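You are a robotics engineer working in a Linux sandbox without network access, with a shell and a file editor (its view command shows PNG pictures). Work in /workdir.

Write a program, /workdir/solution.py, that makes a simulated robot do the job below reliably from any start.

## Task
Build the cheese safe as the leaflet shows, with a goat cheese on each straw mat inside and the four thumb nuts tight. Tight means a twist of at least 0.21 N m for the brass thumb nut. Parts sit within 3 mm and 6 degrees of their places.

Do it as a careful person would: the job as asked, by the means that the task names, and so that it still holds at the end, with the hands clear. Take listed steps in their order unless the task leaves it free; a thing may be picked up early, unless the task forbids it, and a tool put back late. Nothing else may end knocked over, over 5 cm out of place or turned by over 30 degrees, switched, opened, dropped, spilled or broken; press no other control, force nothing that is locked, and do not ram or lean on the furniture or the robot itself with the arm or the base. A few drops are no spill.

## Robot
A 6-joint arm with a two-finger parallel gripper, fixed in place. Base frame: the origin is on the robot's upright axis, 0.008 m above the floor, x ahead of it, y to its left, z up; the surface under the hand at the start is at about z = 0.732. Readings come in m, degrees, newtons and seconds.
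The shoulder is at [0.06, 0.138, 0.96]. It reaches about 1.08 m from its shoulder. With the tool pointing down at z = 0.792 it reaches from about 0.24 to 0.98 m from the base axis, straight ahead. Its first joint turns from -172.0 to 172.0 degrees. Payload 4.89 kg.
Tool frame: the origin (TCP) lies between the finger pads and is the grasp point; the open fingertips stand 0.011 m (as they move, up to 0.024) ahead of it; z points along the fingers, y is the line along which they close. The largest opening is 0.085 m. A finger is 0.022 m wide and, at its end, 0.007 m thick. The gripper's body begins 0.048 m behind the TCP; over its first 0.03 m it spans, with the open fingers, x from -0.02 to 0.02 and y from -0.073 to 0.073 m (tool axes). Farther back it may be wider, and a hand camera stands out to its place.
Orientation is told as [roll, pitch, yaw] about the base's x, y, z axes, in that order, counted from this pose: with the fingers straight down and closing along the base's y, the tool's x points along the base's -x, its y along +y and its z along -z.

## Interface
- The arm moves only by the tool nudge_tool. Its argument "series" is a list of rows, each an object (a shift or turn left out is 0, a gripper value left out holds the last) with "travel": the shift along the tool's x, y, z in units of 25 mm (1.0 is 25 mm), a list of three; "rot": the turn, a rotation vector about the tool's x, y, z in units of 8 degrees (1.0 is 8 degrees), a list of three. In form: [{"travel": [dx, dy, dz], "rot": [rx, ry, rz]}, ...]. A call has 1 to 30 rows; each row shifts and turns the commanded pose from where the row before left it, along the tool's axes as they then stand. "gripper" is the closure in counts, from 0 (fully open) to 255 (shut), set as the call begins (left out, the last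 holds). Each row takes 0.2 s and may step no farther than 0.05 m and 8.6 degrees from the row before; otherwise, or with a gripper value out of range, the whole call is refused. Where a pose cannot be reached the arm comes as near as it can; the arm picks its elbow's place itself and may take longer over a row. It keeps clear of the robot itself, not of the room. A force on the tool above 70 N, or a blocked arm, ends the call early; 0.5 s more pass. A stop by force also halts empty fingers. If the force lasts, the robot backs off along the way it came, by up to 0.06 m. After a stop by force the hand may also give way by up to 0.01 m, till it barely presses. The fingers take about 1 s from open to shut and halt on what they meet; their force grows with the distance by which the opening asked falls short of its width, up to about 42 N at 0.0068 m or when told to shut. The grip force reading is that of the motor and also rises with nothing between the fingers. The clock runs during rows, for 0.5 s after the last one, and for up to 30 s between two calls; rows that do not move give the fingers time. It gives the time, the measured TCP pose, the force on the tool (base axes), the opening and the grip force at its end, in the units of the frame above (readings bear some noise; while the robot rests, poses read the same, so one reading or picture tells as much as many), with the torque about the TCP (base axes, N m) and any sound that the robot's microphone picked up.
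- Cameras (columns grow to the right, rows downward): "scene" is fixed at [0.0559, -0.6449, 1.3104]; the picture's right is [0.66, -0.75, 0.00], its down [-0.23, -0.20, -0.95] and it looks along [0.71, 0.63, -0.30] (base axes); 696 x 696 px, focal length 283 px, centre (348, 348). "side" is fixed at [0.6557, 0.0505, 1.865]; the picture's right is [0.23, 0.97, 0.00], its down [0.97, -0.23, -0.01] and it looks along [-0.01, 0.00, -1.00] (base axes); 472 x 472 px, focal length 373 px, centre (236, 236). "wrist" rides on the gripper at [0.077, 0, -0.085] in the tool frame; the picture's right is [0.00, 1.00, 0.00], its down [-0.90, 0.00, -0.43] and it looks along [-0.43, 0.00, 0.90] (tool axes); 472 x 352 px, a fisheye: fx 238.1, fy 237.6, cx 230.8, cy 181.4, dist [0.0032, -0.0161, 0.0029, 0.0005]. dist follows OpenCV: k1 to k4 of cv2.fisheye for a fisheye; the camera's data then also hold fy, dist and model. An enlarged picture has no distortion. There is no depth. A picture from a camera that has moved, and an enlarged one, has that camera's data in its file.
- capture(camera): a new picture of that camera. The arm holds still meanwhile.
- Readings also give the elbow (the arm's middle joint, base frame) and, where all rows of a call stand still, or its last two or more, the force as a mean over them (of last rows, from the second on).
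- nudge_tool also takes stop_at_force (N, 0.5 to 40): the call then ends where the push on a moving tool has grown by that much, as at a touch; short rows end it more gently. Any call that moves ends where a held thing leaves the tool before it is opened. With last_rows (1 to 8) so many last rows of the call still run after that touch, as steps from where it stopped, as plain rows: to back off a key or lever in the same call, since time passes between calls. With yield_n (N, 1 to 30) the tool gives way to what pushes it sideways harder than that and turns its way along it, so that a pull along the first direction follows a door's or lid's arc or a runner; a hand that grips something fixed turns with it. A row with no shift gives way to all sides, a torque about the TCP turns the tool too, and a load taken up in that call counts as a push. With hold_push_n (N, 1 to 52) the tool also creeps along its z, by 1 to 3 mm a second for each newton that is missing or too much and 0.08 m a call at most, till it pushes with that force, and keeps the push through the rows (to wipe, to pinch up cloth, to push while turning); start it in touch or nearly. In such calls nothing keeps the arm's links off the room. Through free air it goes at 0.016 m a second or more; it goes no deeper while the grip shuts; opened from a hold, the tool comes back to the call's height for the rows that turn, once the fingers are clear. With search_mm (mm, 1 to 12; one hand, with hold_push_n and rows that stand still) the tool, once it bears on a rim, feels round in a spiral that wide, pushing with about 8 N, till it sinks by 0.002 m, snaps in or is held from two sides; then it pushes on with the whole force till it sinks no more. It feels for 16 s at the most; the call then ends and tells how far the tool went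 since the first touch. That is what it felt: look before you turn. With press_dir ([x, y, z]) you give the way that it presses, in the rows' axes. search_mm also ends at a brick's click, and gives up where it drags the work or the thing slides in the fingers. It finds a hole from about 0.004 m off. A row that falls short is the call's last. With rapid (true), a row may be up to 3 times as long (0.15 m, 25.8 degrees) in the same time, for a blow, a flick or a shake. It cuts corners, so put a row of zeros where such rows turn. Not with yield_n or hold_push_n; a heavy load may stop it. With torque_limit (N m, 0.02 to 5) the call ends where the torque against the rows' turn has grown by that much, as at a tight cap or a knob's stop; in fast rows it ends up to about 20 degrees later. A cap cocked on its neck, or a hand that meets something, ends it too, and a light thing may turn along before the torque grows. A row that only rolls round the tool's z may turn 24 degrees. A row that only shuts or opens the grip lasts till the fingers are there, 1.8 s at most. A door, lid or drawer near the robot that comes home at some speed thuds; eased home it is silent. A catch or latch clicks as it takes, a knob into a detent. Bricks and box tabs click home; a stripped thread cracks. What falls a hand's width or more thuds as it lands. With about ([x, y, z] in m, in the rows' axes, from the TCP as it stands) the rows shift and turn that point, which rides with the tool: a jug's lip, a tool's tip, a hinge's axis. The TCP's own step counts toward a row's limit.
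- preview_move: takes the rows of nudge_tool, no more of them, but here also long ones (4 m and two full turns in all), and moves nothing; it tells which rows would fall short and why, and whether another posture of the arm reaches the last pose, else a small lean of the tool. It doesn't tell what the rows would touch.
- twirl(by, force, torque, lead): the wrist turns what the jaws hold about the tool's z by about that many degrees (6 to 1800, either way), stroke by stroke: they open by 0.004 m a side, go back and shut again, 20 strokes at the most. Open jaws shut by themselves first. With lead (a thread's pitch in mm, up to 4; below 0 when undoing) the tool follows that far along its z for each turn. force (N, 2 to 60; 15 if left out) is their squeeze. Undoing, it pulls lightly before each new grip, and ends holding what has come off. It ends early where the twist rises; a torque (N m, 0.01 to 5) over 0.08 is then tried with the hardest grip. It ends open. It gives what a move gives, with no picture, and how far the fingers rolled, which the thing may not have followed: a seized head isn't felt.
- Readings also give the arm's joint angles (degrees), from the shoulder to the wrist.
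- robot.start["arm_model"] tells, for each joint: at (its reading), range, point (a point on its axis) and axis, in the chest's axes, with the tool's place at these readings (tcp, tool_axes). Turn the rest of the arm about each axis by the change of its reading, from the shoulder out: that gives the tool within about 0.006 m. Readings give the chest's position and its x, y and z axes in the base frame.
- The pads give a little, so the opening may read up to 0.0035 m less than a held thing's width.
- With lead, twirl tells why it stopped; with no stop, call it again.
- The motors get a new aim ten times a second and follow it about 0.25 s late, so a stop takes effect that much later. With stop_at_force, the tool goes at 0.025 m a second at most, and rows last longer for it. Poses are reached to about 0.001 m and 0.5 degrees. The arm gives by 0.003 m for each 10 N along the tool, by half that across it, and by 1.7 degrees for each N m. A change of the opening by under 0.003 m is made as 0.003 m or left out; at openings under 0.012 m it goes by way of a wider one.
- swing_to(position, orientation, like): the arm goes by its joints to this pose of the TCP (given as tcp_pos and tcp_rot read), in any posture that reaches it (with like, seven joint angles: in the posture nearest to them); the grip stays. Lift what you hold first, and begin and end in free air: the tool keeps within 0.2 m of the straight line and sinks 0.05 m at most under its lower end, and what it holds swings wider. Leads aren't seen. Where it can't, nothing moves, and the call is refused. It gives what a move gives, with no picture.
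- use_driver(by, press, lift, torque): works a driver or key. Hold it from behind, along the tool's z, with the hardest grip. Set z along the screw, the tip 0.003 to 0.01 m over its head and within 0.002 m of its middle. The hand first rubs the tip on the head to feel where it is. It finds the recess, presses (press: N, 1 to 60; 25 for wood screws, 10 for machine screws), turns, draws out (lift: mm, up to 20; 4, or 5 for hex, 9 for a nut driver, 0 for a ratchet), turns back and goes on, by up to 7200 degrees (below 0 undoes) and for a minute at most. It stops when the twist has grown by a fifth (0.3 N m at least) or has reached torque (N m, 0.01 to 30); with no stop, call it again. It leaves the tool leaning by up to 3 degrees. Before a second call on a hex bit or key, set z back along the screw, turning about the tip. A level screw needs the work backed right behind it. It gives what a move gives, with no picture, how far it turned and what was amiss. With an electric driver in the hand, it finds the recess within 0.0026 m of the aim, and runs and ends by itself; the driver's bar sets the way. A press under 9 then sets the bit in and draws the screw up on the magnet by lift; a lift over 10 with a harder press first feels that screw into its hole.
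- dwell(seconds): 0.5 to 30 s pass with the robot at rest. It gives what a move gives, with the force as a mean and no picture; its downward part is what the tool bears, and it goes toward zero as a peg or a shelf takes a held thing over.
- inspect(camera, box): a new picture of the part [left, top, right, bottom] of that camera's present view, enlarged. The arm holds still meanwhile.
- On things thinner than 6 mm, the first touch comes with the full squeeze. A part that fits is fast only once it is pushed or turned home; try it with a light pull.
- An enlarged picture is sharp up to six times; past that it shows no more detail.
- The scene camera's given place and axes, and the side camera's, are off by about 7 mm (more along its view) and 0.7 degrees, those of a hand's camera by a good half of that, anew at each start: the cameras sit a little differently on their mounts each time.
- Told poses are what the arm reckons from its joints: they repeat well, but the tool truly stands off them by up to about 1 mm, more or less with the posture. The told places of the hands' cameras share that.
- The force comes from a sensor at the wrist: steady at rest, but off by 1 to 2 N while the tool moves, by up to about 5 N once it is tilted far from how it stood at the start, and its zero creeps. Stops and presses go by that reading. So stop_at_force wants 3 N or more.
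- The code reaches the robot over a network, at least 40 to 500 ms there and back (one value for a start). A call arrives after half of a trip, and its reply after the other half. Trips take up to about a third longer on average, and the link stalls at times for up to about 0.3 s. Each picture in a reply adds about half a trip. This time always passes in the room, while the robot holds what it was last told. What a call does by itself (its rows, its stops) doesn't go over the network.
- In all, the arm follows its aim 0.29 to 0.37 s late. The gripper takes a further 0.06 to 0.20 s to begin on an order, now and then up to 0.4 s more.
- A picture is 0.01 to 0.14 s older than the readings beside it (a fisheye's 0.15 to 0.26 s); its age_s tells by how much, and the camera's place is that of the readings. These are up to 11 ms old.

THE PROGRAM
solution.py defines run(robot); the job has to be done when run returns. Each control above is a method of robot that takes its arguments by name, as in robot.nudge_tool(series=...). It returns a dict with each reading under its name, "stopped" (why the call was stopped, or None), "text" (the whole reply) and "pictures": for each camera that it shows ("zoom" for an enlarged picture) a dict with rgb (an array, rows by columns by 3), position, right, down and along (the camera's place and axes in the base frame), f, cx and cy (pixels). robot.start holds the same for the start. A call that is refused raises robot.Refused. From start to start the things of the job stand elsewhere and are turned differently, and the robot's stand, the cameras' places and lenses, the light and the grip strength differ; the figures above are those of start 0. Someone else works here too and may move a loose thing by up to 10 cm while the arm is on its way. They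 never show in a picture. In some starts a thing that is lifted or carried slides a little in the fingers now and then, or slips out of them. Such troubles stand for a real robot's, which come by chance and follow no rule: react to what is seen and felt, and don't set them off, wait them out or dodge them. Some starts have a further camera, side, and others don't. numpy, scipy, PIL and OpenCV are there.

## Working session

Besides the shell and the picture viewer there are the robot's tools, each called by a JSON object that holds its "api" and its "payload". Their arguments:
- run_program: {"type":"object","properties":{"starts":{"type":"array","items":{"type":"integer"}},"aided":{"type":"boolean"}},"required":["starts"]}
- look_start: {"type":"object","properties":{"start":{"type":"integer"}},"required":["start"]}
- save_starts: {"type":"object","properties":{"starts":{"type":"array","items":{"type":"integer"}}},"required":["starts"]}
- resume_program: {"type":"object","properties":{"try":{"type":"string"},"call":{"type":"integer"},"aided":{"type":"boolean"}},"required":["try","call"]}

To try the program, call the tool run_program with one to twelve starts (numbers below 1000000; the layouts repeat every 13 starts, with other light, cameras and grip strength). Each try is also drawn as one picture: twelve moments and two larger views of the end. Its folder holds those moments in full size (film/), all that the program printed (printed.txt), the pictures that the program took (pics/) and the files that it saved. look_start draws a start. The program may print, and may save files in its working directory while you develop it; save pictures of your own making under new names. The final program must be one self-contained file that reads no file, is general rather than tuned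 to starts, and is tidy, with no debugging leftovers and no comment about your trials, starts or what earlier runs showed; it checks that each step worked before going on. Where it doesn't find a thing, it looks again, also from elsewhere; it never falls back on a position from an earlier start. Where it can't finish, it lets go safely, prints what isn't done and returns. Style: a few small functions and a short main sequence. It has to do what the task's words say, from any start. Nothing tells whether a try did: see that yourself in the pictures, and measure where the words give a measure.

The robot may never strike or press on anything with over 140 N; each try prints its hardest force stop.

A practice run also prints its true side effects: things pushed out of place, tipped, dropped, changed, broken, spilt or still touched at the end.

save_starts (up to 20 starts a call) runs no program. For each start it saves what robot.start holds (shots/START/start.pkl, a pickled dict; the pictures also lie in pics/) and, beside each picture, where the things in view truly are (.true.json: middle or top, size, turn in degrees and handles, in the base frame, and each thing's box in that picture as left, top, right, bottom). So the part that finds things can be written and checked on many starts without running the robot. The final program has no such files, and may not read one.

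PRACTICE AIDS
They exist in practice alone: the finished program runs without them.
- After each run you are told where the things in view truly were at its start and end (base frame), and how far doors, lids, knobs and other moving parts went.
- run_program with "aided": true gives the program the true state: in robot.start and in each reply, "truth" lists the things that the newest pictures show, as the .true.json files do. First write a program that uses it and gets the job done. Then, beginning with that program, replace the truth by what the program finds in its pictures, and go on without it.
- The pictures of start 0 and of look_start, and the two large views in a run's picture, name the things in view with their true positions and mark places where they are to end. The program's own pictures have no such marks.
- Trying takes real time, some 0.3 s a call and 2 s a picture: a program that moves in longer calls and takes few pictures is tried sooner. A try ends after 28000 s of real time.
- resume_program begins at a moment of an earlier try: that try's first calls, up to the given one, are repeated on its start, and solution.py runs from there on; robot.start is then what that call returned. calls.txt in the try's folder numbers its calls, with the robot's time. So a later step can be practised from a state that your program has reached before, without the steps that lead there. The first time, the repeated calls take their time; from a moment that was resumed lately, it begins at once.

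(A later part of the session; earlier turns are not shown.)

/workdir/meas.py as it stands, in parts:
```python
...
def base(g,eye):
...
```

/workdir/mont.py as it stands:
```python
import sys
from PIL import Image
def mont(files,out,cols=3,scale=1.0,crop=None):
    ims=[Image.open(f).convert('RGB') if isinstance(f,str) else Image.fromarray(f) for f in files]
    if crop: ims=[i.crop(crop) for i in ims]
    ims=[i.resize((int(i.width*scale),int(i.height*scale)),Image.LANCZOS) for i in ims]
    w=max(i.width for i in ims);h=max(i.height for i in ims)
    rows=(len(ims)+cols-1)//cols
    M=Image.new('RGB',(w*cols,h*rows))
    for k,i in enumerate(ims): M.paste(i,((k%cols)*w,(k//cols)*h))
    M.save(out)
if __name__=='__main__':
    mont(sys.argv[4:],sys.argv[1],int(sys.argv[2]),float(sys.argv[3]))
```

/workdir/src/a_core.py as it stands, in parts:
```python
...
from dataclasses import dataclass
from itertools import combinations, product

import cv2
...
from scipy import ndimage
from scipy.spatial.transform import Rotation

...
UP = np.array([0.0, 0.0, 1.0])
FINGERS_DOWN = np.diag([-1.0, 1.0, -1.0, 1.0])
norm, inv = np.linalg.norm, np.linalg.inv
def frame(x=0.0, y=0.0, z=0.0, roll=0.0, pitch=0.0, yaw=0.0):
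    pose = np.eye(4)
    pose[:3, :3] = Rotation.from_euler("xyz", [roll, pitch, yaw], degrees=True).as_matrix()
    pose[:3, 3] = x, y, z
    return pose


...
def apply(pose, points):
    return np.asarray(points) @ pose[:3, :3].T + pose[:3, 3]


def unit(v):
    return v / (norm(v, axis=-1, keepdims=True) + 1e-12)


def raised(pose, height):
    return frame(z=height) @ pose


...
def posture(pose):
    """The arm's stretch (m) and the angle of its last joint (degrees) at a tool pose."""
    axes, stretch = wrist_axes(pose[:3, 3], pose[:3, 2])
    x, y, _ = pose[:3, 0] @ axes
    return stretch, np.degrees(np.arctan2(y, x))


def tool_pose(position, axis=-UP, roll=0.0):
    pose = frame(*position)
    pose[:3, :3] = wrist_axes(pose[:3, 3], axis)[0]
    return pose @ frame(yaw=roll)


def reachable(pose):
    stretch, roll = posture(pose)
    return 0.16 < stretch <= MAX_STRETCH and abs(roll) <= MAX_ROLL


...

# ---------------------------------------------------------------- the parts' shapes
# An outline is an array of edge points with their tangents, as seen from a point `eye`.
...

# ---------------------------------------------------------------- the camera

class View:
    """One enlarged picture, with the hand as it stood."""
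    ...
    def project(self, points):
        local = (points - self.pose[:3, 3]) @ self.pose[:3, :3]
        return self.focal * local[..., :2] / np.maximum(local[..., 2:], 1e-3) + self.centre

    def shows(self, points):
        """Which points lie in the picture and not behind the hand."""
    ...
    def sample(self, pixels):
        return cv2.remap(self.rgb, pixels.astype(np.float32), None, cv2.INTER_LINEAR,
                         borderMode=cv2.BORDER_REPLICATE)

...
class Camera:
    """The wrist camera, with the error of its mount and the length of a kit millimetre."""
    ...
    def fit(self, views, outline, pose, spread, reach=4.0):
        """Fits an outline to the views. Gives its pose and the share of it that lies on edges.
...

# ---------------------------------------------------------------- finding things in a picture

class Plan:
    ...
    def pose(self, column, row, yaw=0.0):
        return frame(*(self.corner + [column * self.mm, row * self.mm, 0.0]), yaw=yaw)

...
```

View /workdir/pics/m5.png

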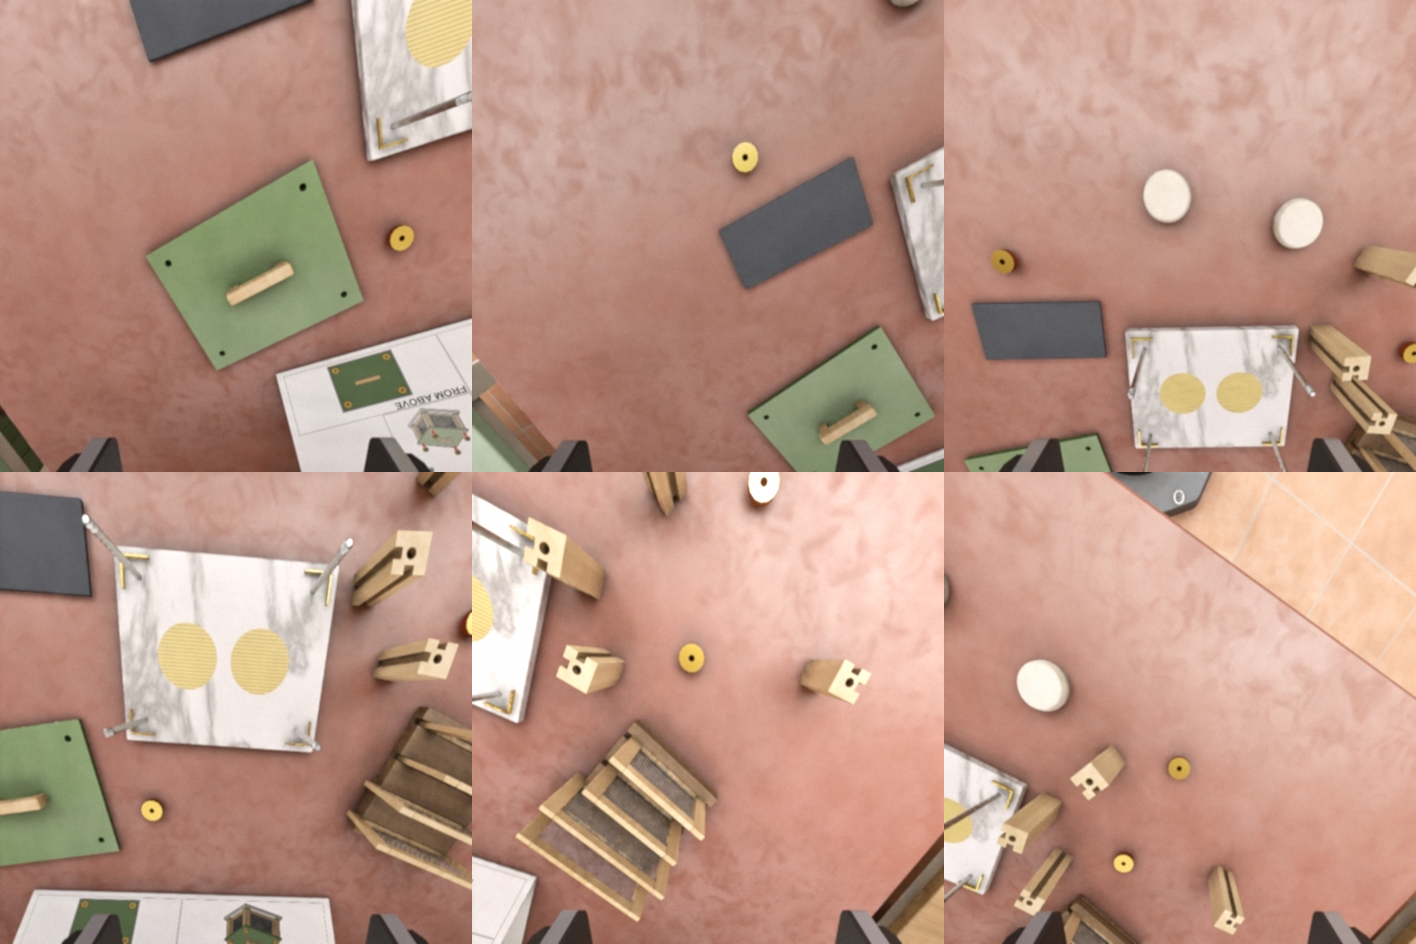

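View /workdir/pics/m9.png

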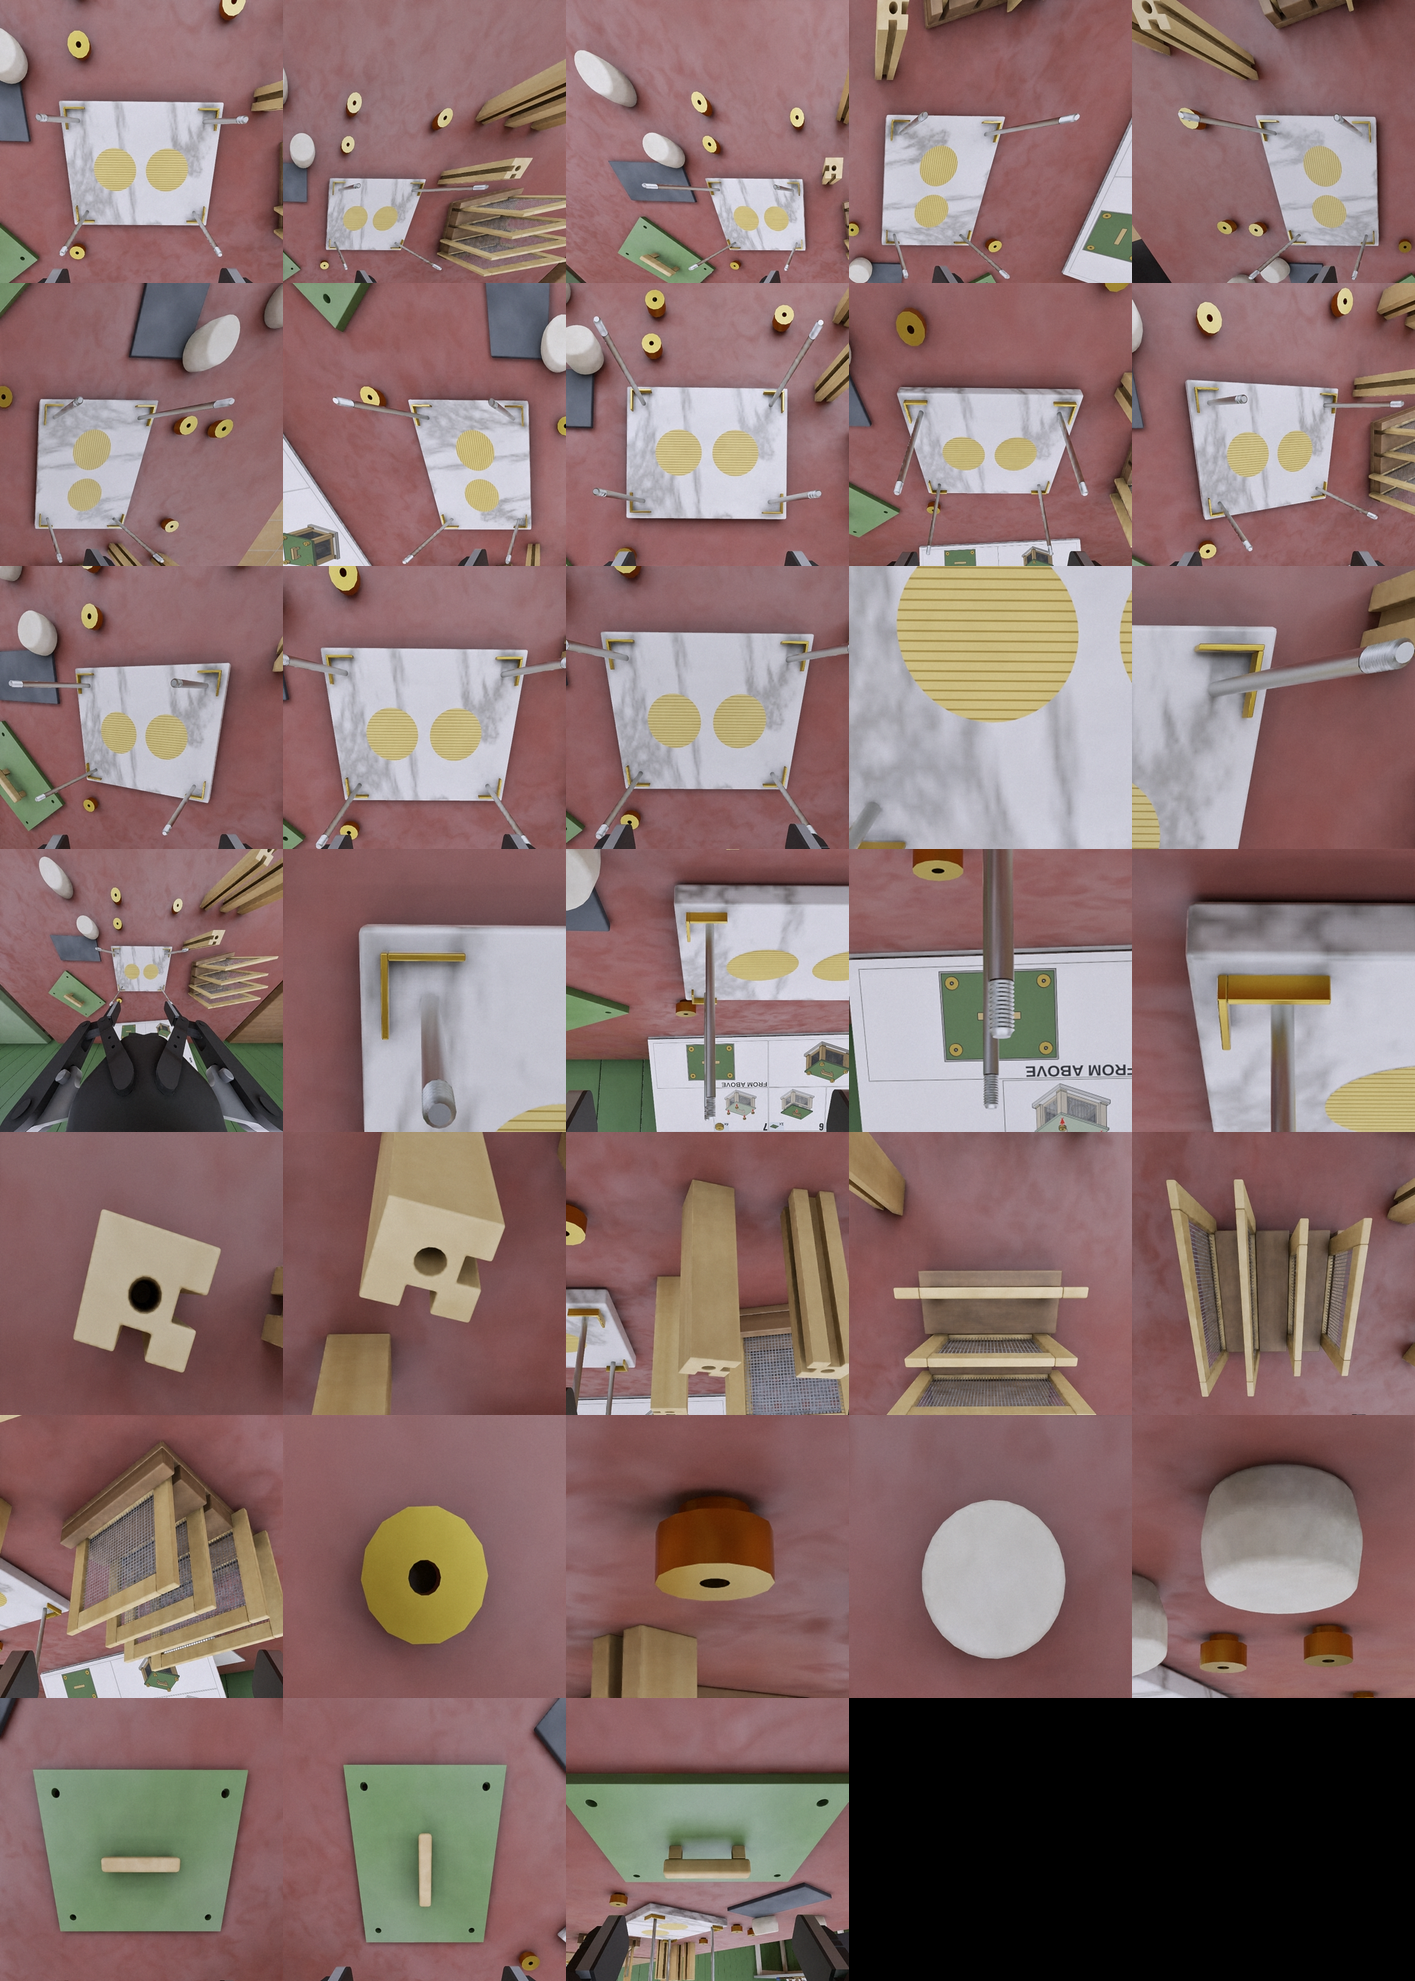

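```bash
cd /workdir && python3 - <<'E'
import re
s=open('src/a_core.py').read()
i=s.index('# ---------------------------------------------------------------- the parts\' shapes')
j=s.index('# ---------------------------------------------------------------- the camera')
k=s.index('# ---------------------------------------------------------------- finding things in a picture')
open('src/old_core.py','w').write(s)
open('src/a_arm.py','w').write(s[:i])
open('src/c_camera.py','w').write(s[j:k])
E
rm src/a_core.py
cat > src/b_shapes.py <<'E'
# ---------------------------------------------------------------- the parts' shapes
# An outline is an array of edge points with their tangents, as seen from a point `eye`.
# The tangents keep the part on their left.

CORNERS = np.array([[1, 1], [-1, 1], [-1, -1], [1, -1]])
RODS = CORNERS * [85.0, 65.0]
SLAB, ROD_TOP, MAT_X, MAT_RADIUS = 18.0, 129.5, 38.0, 30.9
POST_HEIGHT, PANEL_HEIGHT, RACK_FLOOR, ROOF_THICKNESS = 110.0, 109.0, 8.0, 10.0
POST_SECTION = np.array([[-13, -13], [13, -13], [13, -3.65], [7, -3.65], [7, 3.65], [13, 3.65],
                         [13, 13], [3.65, 13], [3.65, 7], [-3.65, 7], [-3.65, 13], [-13, 13]])
CHEESE_RINGS = (0, 21.0), (-2.5, 23.4), (-16, 25.15), (-29.5, 23.4), (-32, 21.0)


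def circle(centre, radius, count=32):
    """A disc's edge or, with a radius below zero, a hole's."""
    angle = np.linspace(0, 2 * np.pi, count, endpoint=False)
    out = np.c_[np.cos(angle), np.sin(angle), np.zeros(count)]
    return np.c_[centre + radius * out, np.cross(UP, out)]


def line(a, b, count=8):
    a, b = np.array(a, float), np.array(b, float)
    return np.c_[np.linspace(a, b, count + 2)[1:-1], np.tile(unit(b - a), (count, 1))]


def sides(corners):
    return zip(corners, np.roll(corners, -1, axis=0))


def rounded(edges, radius, eye):
    """The silhouette of round bars that run along the edges."""
    out = unit(np.cross(edges[:, 3:], eye - edges[:, :3]))
    return np.c_[edges[:, :3] + radius * out, edges[:, 3:]]


def facing(edges, eye):
    """How squarely the wall under each level edge faces the eye, from -1 to 1."""
    return (unit(eye - edges[:, :3]) * np.cross(edges[:, 3:], UP)).sum(1)


def prism(corners, top, foot, eye):
    """The rim of an upright prism's top, and the edges of the outer walls that face the eye."""
    edges = []
    for a, b in sides(corners):
        count = int(1.7 * np.sqrt(norm(b - a)))
        sill = line([*a, foot], [*b, foot], count)
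        outer = ((corners - a) @ np.cross(sill[0, 3:], UP)[:2] < 0.01).all()
        shown = outer and facing(sill, eye).min() > 0.08
        if shown or eye[2] > top:
            edges.append(line([*a, top], [*b, top], count))
        if shown:
            edges += [sill] + [line([*c, top], [*c, foot], int(top - foot) // 12) for c in (a, b)]
    return np.vstack(edges)


def slab_outline(eye):
    rim = np.vstack([line([*a, -2], [*b, -2], 24) for a, b in sides(CORNERS * [106, 86])])
    return rounded(rim[facing(rim, eye) < -0.01], 2.0, eye)


def mats_outline(eye):
    return np.vstack([circle([x, 0, 0], MAT_RADIUS, 48) for x in (-MAT_X, MAT_X)])


def base_outline(eye):
    rods = [rounded(line([*rod, a], [*rod, b]), 2.85, eye)
            for rod in RODS for a, b in ((20, 120), (120, 20))]
    return np.vstack([slab_outline(eye), mats_outline(eye)] + rods)


def cheese_outline(eye):
    rings = np.vstack([circle([0, 0, z], radius, 64) for z, radius in CHEESE_RINGS])
    rays = rings[:, :3] - eye
    return rings[ConvexHull(rays[:, :2] / rays[:, 2:]).vertices]


def post_outline(eye):
    return np.vstack([prism(POST_SECTION, 0, -POST_HEIGHT, eye), circle([0, 0, 0], -3.62, 20)])


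def panel_outline(length, eye):
    return prism(CORNERS * [length / 2, 2.9], 0, -PANEL_HEIGHT, eye)


def roof_outline(eye):
    return np.vstack([prism(CORNERS * [104, 84], 0, -ROOF_THICKNESS, eye)]
                     + [circle([*rod, 0], -3.9, 12) for rod in RODS])


def nut_outline(eye):
    return np.vstack([circle([0, 0, 0], 12.85, 42), circle([0, 0, 0], -3.3, 20)])


@dataclass(frozen=True)
class Kind:
    name: str
    outline: Callable
    size: tuple
    symmetry: int = 30      # it looks the same after so many degrees about its z
    floor: float = 0.0      # how high above the table it is laid out


BASE = Kind("base", slab_outline, (216, 176, SLAB), 180)
CHEESE = Kind("cheese", cheese_outline, (50.3, 50.3, 32))
POST = Kind("post", post_outline, (26, 26, POST_HEIGHT), 360)
SHORT_PANEL, LONG_PANEL = (
    Kind(name, partial(panel_outline, length), (length, 6, PANEL_HEIGHT), 180, RACK_FLOOR)
    for name, length in (("short panel", 114.5), ("long panel", 154.5)))
ROOF = Kind("roof", roof_outline, (208, 168, ROOF_THICKNESS), 180)
NUT = Kind("thumb nut", nut_outline, (25.7, 25.7, 17))


E
python3 - <<'E'
s=open('/workdir/src/a_arm.py').read()
s=s.replace("from itertools import combinations, product\n","from functools import partial\nfrom itertools import product\nfrom typing import Callable\n").replace("from scipy.spatial.transform","from scipy.spatial import ConvexHull\nfrom scipy.spatial.transform")
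open('/workdir/src/a_arm.py','w').write(s)
E
cat > src/d_spot.py <<'E'
# ---------------------------------------------------------------- finding things in a picture

def slopes_from_above(view, points):
    """Which way a view grows lighter and less red at a level grid of points: toward a part."""
    shade = view.sample(view.project(points)) @ np.float32([-1, 3, -1])
    slope = np.dstack([ndimage.gaussian_filter(shade, 1.0, order) for order in ((0, 1), (1, 0))])
    return slope / (norm(slope, axis=2, keepdims=True) + 4) * view.shows(points)[..., None]


def stamp(edges, yaw):
    """The slopes that an outline (in pixels) makes when it is turned by so many degrees."""
    turn = frame(yaw=yaw)
    half = int(norm(edges[:, :2], axis=1).max()) + 2
    columns, rows, _ = np.rint(apply(turn, edges[:, :3]) + half).astype(int).T
    image = np.zeros((2 * half + 1, 2 * half + 1, 2), np.float32)
    np.add.at(image, (rows, columns), apply(turn, np.cross(UP, edges[:, 3:]))[:, :2] / len(edges))
    return image


def likenesses(view, kind, centre, radius, mm):
    """Level poses round a centre at which a view looks like the top of a kind, best first."""
    pixel = 1.0 + kind.size[1] // 50
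    edges = kind.outline(1e4 * UP) / ([pixel] * 3 + [1] * 3)
    steps = np.arange(-radius, radius, pixel * mm)
    points = centre + np.dstack(np.meshgrid(steps, steps, [0.0]))
    slopes = slopes_from_above(view, points + np.median(edges[:, 2]) * pixel * mm * UP)
    yaws = np.arange(0, kind.symmetry, 260 * pixel / kind.size[0]) if kind.symmetry > 30 else [0]
    score, best = np.zeros((2, len(steps), len(steps)))
    for yaw in yaws:
        fits = sum(cv2.filter2D(slopes[..., k], -1, stamp(edges, yaw)[..., k],
                                borderType=cv2.BORDER_CONSTANT) for k in (0, 1))
        best[fits > score] = yaw
        score = np.maximum(score, fits)
    peaks = (score == ndimage.maximum_filter(score, 21)) & (score > 0.2)
    order = np.argsort(-score[peaks])[:10]
    return [(frame(*point, yaw=yaw), s) for point, yaw, s in zip(points[peaks][order], best[peaks][order], score[peaks][order])]


E
cat > off.py <<'E'
import pickle,glob,json,sys,time
from PIL import Image
def load_src(*names):
    g={}
    exec(compile(''.join(open('/workdir/src/%s.py'%n).read() for n in names),'sol','exec'),globals())
def zooms(run):
    log=pickle.load(open(run+'/log.pkl','rb'));files=sorted(glob.glob(run+'/pics/*_zoom.png'),key=lambda f:int(f.split('/')[-1].split('_')[0]));out=[];k=0
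    for n,(name,kw,r) in enumerate(log):
        if 'tcp_pos' in r: tool=frame(*r['tcp_pos'],*r['tcp_rot'])@FINGERS_DOWN;op=r['grip_width']
        if name=='inspect':
            p=dict(r['pictures']['zoom']);p['rgb']=np.array(Image.open(files[k]).convert('RGB'));k+=1
            out.append((p,tool,op))
    return out
def truth(s): return json.load(open('/workdir/shots/%d/pics/000_side.true.json'%(s%13)))['things']
def _f(p):
    e=Rotation.from_matrix(p[:3,:3]).as_euler('xyz',degrees=True)
    return '(%.1f %.1f %.1f | %.1f %.1f %.1f)'%(*(p[:3,3]*1e3),*e)
TN={'cheese':'round goat cheese','post':'grooved post','short panel':'short mesh panel','long panel':'long mesh panel','roof':'cheese safe roof','thumb nut':'brass thumb nut','base':'cheese safe base'}
E
cat > t_spot.py <<'E'
exec(open('off.py').read());load_src('a_arm','b_shapes','c_camera','d_spot')
res=[]
for s in (0,1,2,5,6,11):
    run='runs/010_start%d'%s;Z=zooms(run);base,mm,mount=pickle.load(open(run+'/cal.pkl','rb'))
    cam=Camera.__new__(Camera);cam.mm=mm;cam.mount=mount
    T=truth(s);t0=time.time()
    for (p,tool,op),(dx,dy) in zip(Z[-6:],[(.1,-.3),(-.15,-.3),(-.15,0),(.1,0),(.1,.3),(-.15,.3)]):
        v=View(p,mount,tool,op)
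        for kind in (CHEESE,POST,SHORT_PANEL,LONG_PANEL,ROOF,NUT):
            c=base[:3,3]+[dx,dy,(kind.floor+kind.size[2]-SLAB)*mm]
            for g,sc in likenesses(v,kind,c,.26,mm):
                f,q=cam.fit([v],kind.outline,g,[4,4,1,.1,.1,4],6 if kind is CHEESE else 3)
                d,i=min((norm(f[:2,3]-t['centre'][:2]),i) for i,t in enumerate(T) if t['name']==TN[kind.name])
                res.append((s,kind.name,i,d,sc,q,f))
    print(s,time.time()-t0)
pickle.dump(res,open('/tmp/res.pkl','wb'))
for k in TN:
    R=[r for r in res if r[1]==k]
    if not R: continue
    best={}
    for r in R:
        if r[3]<.008: best[r[0],r[2]]=max(best.get((r[0],r[2]),(0,0,0)),(r[4]*r[5],r[4],r[5]))
    print(k,len(best),'true',' '.join('%.2f/%.2f'%b[1:] for b in sorted(best.values())[:10]))
    print('    false',' '.join('%.2f/%.2f(%d:%d)'%(r[4],r[5],r[0],r[3]*1e3) for r in sorted([r for r in R if r[3]>=.008],key=lambda r:-r[4]*r[5])[:8]))
E
python3 t_spot.py
```

```text
0 31.14802837371826
1 28.57308292388916
2 30.791887044906616
5 29.034640312194824
6 28.896639823913574
11 28.0207417011261
cheese 12 true 0.89/1.00 0.90/1.00 0.93/0.97 0.91/1.00 0.91/1.00 0.91/1.00 0.92/1.00 0.92/1.00 0.92/1.00 0.93/1.00
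    false 0.72/0.60(1:416) 0.65/0.50(11:289) 0.64/0.51(0:468) 0.58/0.56(6:477) 0.49/0.64(1:275) 0.60/0.51(2:447) 0.51/0.60(11:463) 0.57/0.53(0:415)
post 24 true 0.85/0.97 0.87/0.95 0.90/0.92 0.85/0.99 0.88/0.96 0.89/0.94 0.88/0.97 0.86/0.99 0.86/0.99 0.89/0.96
    false 0.50/0.61(5:15) 0.47/0.63(1:17) 0.41/0.69(2:219) 0.41/0.68(2:210) 0.47/0.60(5:13) 0.39/0.67(2:169) 0.48/0.55(0:18) 0.47/0.55(1:19)
short panel 12 true 0.88/0.74 0.86/0.76 0.83/0.81 0.85/0.82 0.86/0.86 0.87/0.89 0.79/0.97 0.84/0.94 0.89/0.90 0.90/1.00
    false 0.80/0.95(2:46) 0.79/0.95(2:46) 0.80/0.93(1:47) 0.78/0.93(0:41) 0.79/0.91(1:47) 0.75/0.95(2:42) 0.79/0.89(1:47) 0.80/0.88(6:48)
long panel 12 true 0.67/0.73 0.86/0.69 0.83/0.72 0.84/0.74 0.81/0.78 0.82/0.79 0.86/0.76 0.87/0.80 0.85/0.94 0.85/0.96
    false 0.71/0.74(6:18) 0.66/0.80(6:91) 0.62/0.84(2:83) 0.66/0.72(2:44) 0.63/0.74(2:81) 0.74/0.63(2:241) 0.64/0.72(2:84) 0.64/0.72(2:45)
roof 6 true 0.74/1.00 0.75/1.00 0.80/1.00 0.84/1.00 0.86/1.00 0.87/1.00
    false 0.50/0.65(2:313) 0.43/0.73(0:301) 0.44/0.65(6:329) 0.46/0.55(5:303) 0.50/0.49(1:291) 0.45/0.54(5:294) 0.45/0.46(11:350) 0.37/0.56(0:499)
thumb nut 24 true 0.89/1.00 0.90/1.00 0.91/1.00 0.92/1.00 0.92/1.00 0.92/1.00 0.92/1.00 0.92/1.00 0.93/1.00 0.93/1.00
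    false 0.46/0.73(6:240) 0.51/0.66(11:240) 0.47/0.71(2:141) 0.49/0.66(11:240) 0.47/0.68(6:242) 0.42/0.74(6:242) 0.53/0.58(1:87) 0.53/0.58(5:97)
```

```bash
cd /workdir && cat > src/d_spot.py <<'E'
# ---------------------------------------------------------------- finding things in a picture

def slopes_from_above(view, points):
    """Which way a view grows lighter and less red at a level grid of points: toward a part."""
    shade = view.sample(view.project(points)) @ np.float32([-1, 3, -1])
    slope = np.dstack([ndimage.gaussian_filter(shade, 1.0, order) for order in ((0, 1), (1, 0))])
    return slope / (norm(slope, axis=2, keepdims=True) + 4) * view.shows(points)[..., None]


def stamp(edges, yaw):
    """The slopes that an outline (in pixels) makes when it is turned by so many degrees."""
    turn = frame(yaw=yaw)
    half = int(norm(edges[:, :2], axis=1).max()) + 2
    columns, rows, _ = np.rint(apply(turn, edges[:, :3]) + half).astype(int).T
    image = np.zeros((2 * half + 1, 2 * half + 1, 2), np.float32)
    np.add.at(image, (rows, columns), apply(turn, np.cross(UP, edges[:, 3:]))[:, :2] / len(edges))
    return image


def weakest_side(slopes, edges, pose):
    """How well the slopes agree with the worst of the four sides of an outline, up to 1."""
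    columns, rows, _ = apply(pose, edges[:, :3]).T
    found = [ndimage.map_coordinates(slopes[..., k], [rows, columns], order=1) for k in (0, 1)]
    agreement = (pose[:2, :3] @ np.cross(UP, edges[:, 3:]).T * found).sum(0)
    weights = np.maximum(0, np.c_[edges[:, 3:5], -edges[:, 3:5]])
    return (agreement @ weights / weights.sum(0)).min()


def likenesses(view, kind, centre, radius, mm):
    """Level poses round a centre at which a view looks like the top of a kind of part."""
    pixel = 1.0 + kind.size[1] // 50
    edges = kind.outline(1e4 * UP) / ([pixel] * 3 + [1] * 3)
    steps = np.arange(-radius, radius, pixel * mm)
    points = centre + np.dstack(np.meshgrid(steps, steps, [0.0]))
    slopes = slopes_from_above(view, points + np.median(edges[:, 2]) * pixel * mm * UP)
    yaws = np.arange(0, kind.symmetry, 260 * pixel / kind.size[0]) if kind.symmetry > 30 else [0]
    score, best = np.zeros((2, len(steps), len(steps)), np.float32)
    for yaw in yaws:
        fits = sum(cv2.filter2D(slopes[..., k], -1, stamp(edges, yaw)[..., k],
                                borderType=cv2.BORDER_CONSTANT) for k in (0, 1))
        best[fits > score] = yaw
        score = np.maximum(score, fits)
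    for row, column in np.argwhere((score == ndimage.maximum_filter(score, 21)) & (score > 0.45)):
        w = weakest_side(slopes, edges, frame(column, row, yaw=best[row, column]))
        if w > 0.2:
            yield frame(*points[row, column], yaw=best[row, column]), w


E
python3 t_spot.py
cat > t_plan.py <<'E'
exec(open('off.py').read());load_src('a_arm','b_shapes','c_camera','d_spot')
for s in range(13):
    out=[]
    for t in truth(s):
        n=t['name'];c=t['centre'];top=t['foot_top_z'][1]
        if t['tilt']: out.append('TILT %s %d'%(n,t['tilt']))
        if 'base' in n:
            B=frame(c[0],c[1],top,yaw=t['yaw'])
            out.append('rods %.3f'%max(posture(tool_pose(apply(B,[*r*t['size'][0]/216,.115])))[0] for r in RODS));continue
        yaws=range(0,360,15) if 'nut' in n or 'goat' in n else range(0,360,90) if 'post' in n else (0,180)
        r=[]
        for lift in (0.03,0.125):
            best=99
            for y in yaws:
                for lean in range(-60,61,5):
                    G=frame(c[0],c[1],top-.015,yaw=t['yaw']+y)@FINGERS_DOWN@frame(pitch=lean)@frame(z=-.013)
                    if reachable(G) and reachable(raised(G,lift)) and abs(lean)<abs(best): best=lean
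            r.append(best)
        if any(r): out.append('%s %s'%(n.split()[0],r))
    print(s,out)
E
python3 t_plan.py
```

```text
0 27.02645230293274
1 24.180022716522217
2 25.30793285369873
5 24.726285457611084
6 25.709078788757324
11 24.65034508705139
cheese 12 true 0.84/1.00 0.87/1.00 0.87/1.00 0.89/1.00 0.89/1.00 0.93/0.97 0.91/1.00 0.91/1.00 0.92/1.00 0.92/1.00
    false 0.59/0.60(1:416) 0.56/0.50(11:289) 0.53/0.51(0:468) 0.44/0.56(6:477) 0.46/0.53(0:415) 0.48/0.50(2:154) 0.46/0.49(1:330) 0.40/0.51(2:447)
post 24 true 0.80/0.97 0.82/0.95 0.79/0.99 0.78/1.00 0.86/0.92 0.80/0.99 0.83/0.97 0.84/0.96 0.82/0.99 0.85/0.96
    false 0.33/0.60(5:13) 0.31/0.61(5:15) 0.24/0.63(1:17) 0.27/0.55(0:18) 0.35/0.41(6:72) 0.24/0.55(1:19) 0.26/0.47(1:20) 0.26/0.41(5:15)
short panel 12 true 0.76/0.76 0.75/0.81 0.84/0.74 0.64/0.97 0.77/0.82 0.79/0.86 0.77/0.94 0.83/0.89 0.87/0.90 0.84/1.00
    false 0.50/0.65(5:15) 0.43/0.64(6:139) 0.47/0.56(1:217) 0.33/0.76(6:69) 0.36/0.70(5:197) 0.36/0.68(0:13) 0.36/0.62(5:150) 0.36/0.60(6:78)
long panel 12 true 0.25/0.91 0.75/0.72 0.81/0.69 0.76/0.74 0.74/0.79 0.79/0.78 0.82/0.76 0.82/0.80 0.78/0.94 0.76/0.98
    false 0.57/0.63(0:80) 0.35/0.74(6:18) 0.47/0.46(1:273) 0.40/0.47(5:242) 0.34/0.52(1:417) 0.28/0.60(2:328) 0.21/0.61(0:13) 0.24/0.52(11:55)
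roof 6 true 0.70/1.00 0.71/1.00 0.74/1.00 0.77/1.00 0.82/1.00 0.83/1.00
    false 0.38/0.65(2:313) 0.33/0.55(5:303) 0.33/0.49(1:291) 0.42/0.36(6:326) 0.36/0.41(2:305) 0.32/0.41(0:290) 0.31/0.40(1:291) 0.30/0.41(11:341)
thumb nut 24 true 0.87/1.00 0.89/1.00 0.90/1.00 0.91/1.00 0.91/1.00 0.91/1.00 0.91/1.00 0.92/1.00 0.92/1.00 0.92/1.00
    false 0.39/0.66(11:240) 0.42/0.58(5:97) 0.36/0.66(11:240) 0.34/0.71(2:141) 0.42/0.55(5:170) 0.39/0.58(1:87) 0.31/0.68(6:242) 0.40/0.52(5:67)
0 ['long [0, 20]', 'long [99, 99]', 'rods 0.749']
1 ['long [0, 5]', 'long [5, 10]', 'TILT cheese slate 180']
2 ['grooved [-10, -15]', 'long [0, 20]']
3 []
4 ['short [0, 5]', 'long [0, 5]', 'long [5, 10]']
5 ['short [0, 5]', 'short [5, 10]', 'long [10, 20]', 'long [20, 30]', 'TILT cheese slate 180']
6 []
7 ['TILT cheese slate 180']
8 ['long [0, 5]']
9 ['TILT round goat cheese 13', 'rods 0.656']
10 ['grooved [-5, -10]', 'short [0, 5]', 'long [10, 15]', 'long [20, 30]', 'round [0, 5]']
11 ['long [0, 5]', 'long [10, 25]']
12 ['long [0, 10]']
```

```bash
cd /workdir && cat > t_plan2.py <<'E'
exec(open('off.py').read());load_src('a_arm','b_shapes','c_camera','d_spot')
t=[t for t in truth(0) if 'long' in t['name']][1];c=t['centre'];top=t['foot_top_z'][1]
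for rock in (0,2,-2):
 for y in (0,180):
  for off in (25,60):
    r=[]
    for lean in range(-40,41,10):
        G=frame(c[0],c[1],top-.1,yaw=t['yaw']+y)@frame(roll=rock)@frame(z=.085)@FINGERS_DOWN@frame(x=off/1e3,pitch=lean)@frame(z=-.013)
        r.append('%.3f/%.3f'%(posture(G)[0],posture(raised(G,.025))[0]))
    print(rock,y,off,int(posture(G)[1]),r)
print(set(t['name'] for s in range(13) for t in truth(s)))
for s in range(13): print([ (t['name'],t['centre'],t['size'],t['yaw']) for t in truth(s) if 'stand' in t['name'] or 'leaf' in t['name']])
E
python3 t_plan2.py; f=($(ls runs/006_start9/pics/*zoom.png)); python3 mont.py pics/m.png 2 1.7 ${f[24]} ${f[25]}
```

```text
0 0 25 79 ['0.876/0.879', '0.865/0.868', '0.854/0.858', '0.844/0.848', '0.836/0.840', '0.828/0.832', '0.822/0.825', '0.817/0.820', '0.814/0.817']
0 0 60 82 ['0.889/0.892', '0.877/0.880', '0.865/0.868', '0.853/0.857', '0.843/0.847', '0.833/0.837', '0.825/0.829', '0.819/0.822', '0.815/0.817']
0 180 25 -77 ['0.816/0.819', '0.816/0.820', '0.819/0.822', '0.822/0.826', '0.828/0.832', '0.834/0.838', '0.842/0.845', '0.850/0.853', '0.859/0.861']
0 180 60 -80 ['0.819/0.822', '0.818/0.821', '0.818/0.822', '0.820/0.824', '0.824/0.828', '0.828/0.832', '0.834/0.838', '0.841/0.844', '0.848/0.851']
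2 0 25 79 ['0.866/0.868', '0.854/0.857', '0.843/0.846', '0.832/0.836', '0.823/0.827', '0.816/0.820', '0.810/0.813', '0.806/0.809', '0.804/0.806']
2 0 60 82 ['0.879/0.882', '0.866/0.869', '0.853/0.857', '0.841/0.845', '0.831/0.834', '0.821/0.825', '0.814/0.817', '0.808/0.811', '0.804/0.807']
2 180 25 -77 ['0.827/0.830', '0.828/0.831', '0.831/0.834', '0.835/0.839', '0.840/0.844', '0.846/0.850', '0.853/0.857', '0.861/0.864', '0.869/0.872']
2 180 60 -80 ['0.830/0.833', '0.829/0.833', '0.830/0.834', '0.832/0.837', '0.836/0.840', '0.840/0.844', '0.846/0.849', '0.852/0.855', '0.858/0.861']
-2 0 25 80 ['0.886/0.889', '0.876/0.879', '0.866/0.869', '0.856/0.860', '0.848/0.852', '0.840/0.844', '0.833/0.837', '0.828/0.832', '0.825/0.828']
-2 0 60 82 ['0.899/0.902', '0.888/0.891', '0.876/0.880', '0.865/0.869', '0.855/0.859', '0.845/0.849', '0.837/0.841', '0.830/0.833', '0.825/0.828']
-2 180 25 -77 ['0.806/0.808', '0.805/0.808', '0.807/0.810', '0.810/0.814', '0.815/0.819', '0.822/0.826', '0.830/0.833', '0.839/0.842', '0.849/0.851']
-2 180 60 -80 ['0.809/0.811', '0.806/0.810', '0.806/0.810', '0.808/0.812', '0.811/0.815', '0.816/0.820', '0.822/0.826', '0.830/0.833', '0.838/0.841']
{'cheese safe base', 'long mesh panel', 'short mesh panel', 'round goat cheese', 'grooved post', 'cheese slate', 'cheese safe roof', 'brass thumb nut'}
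[]
[]
[]
[]
[]
[]
[]
[]
[]
[]
[]
[]
[]
```

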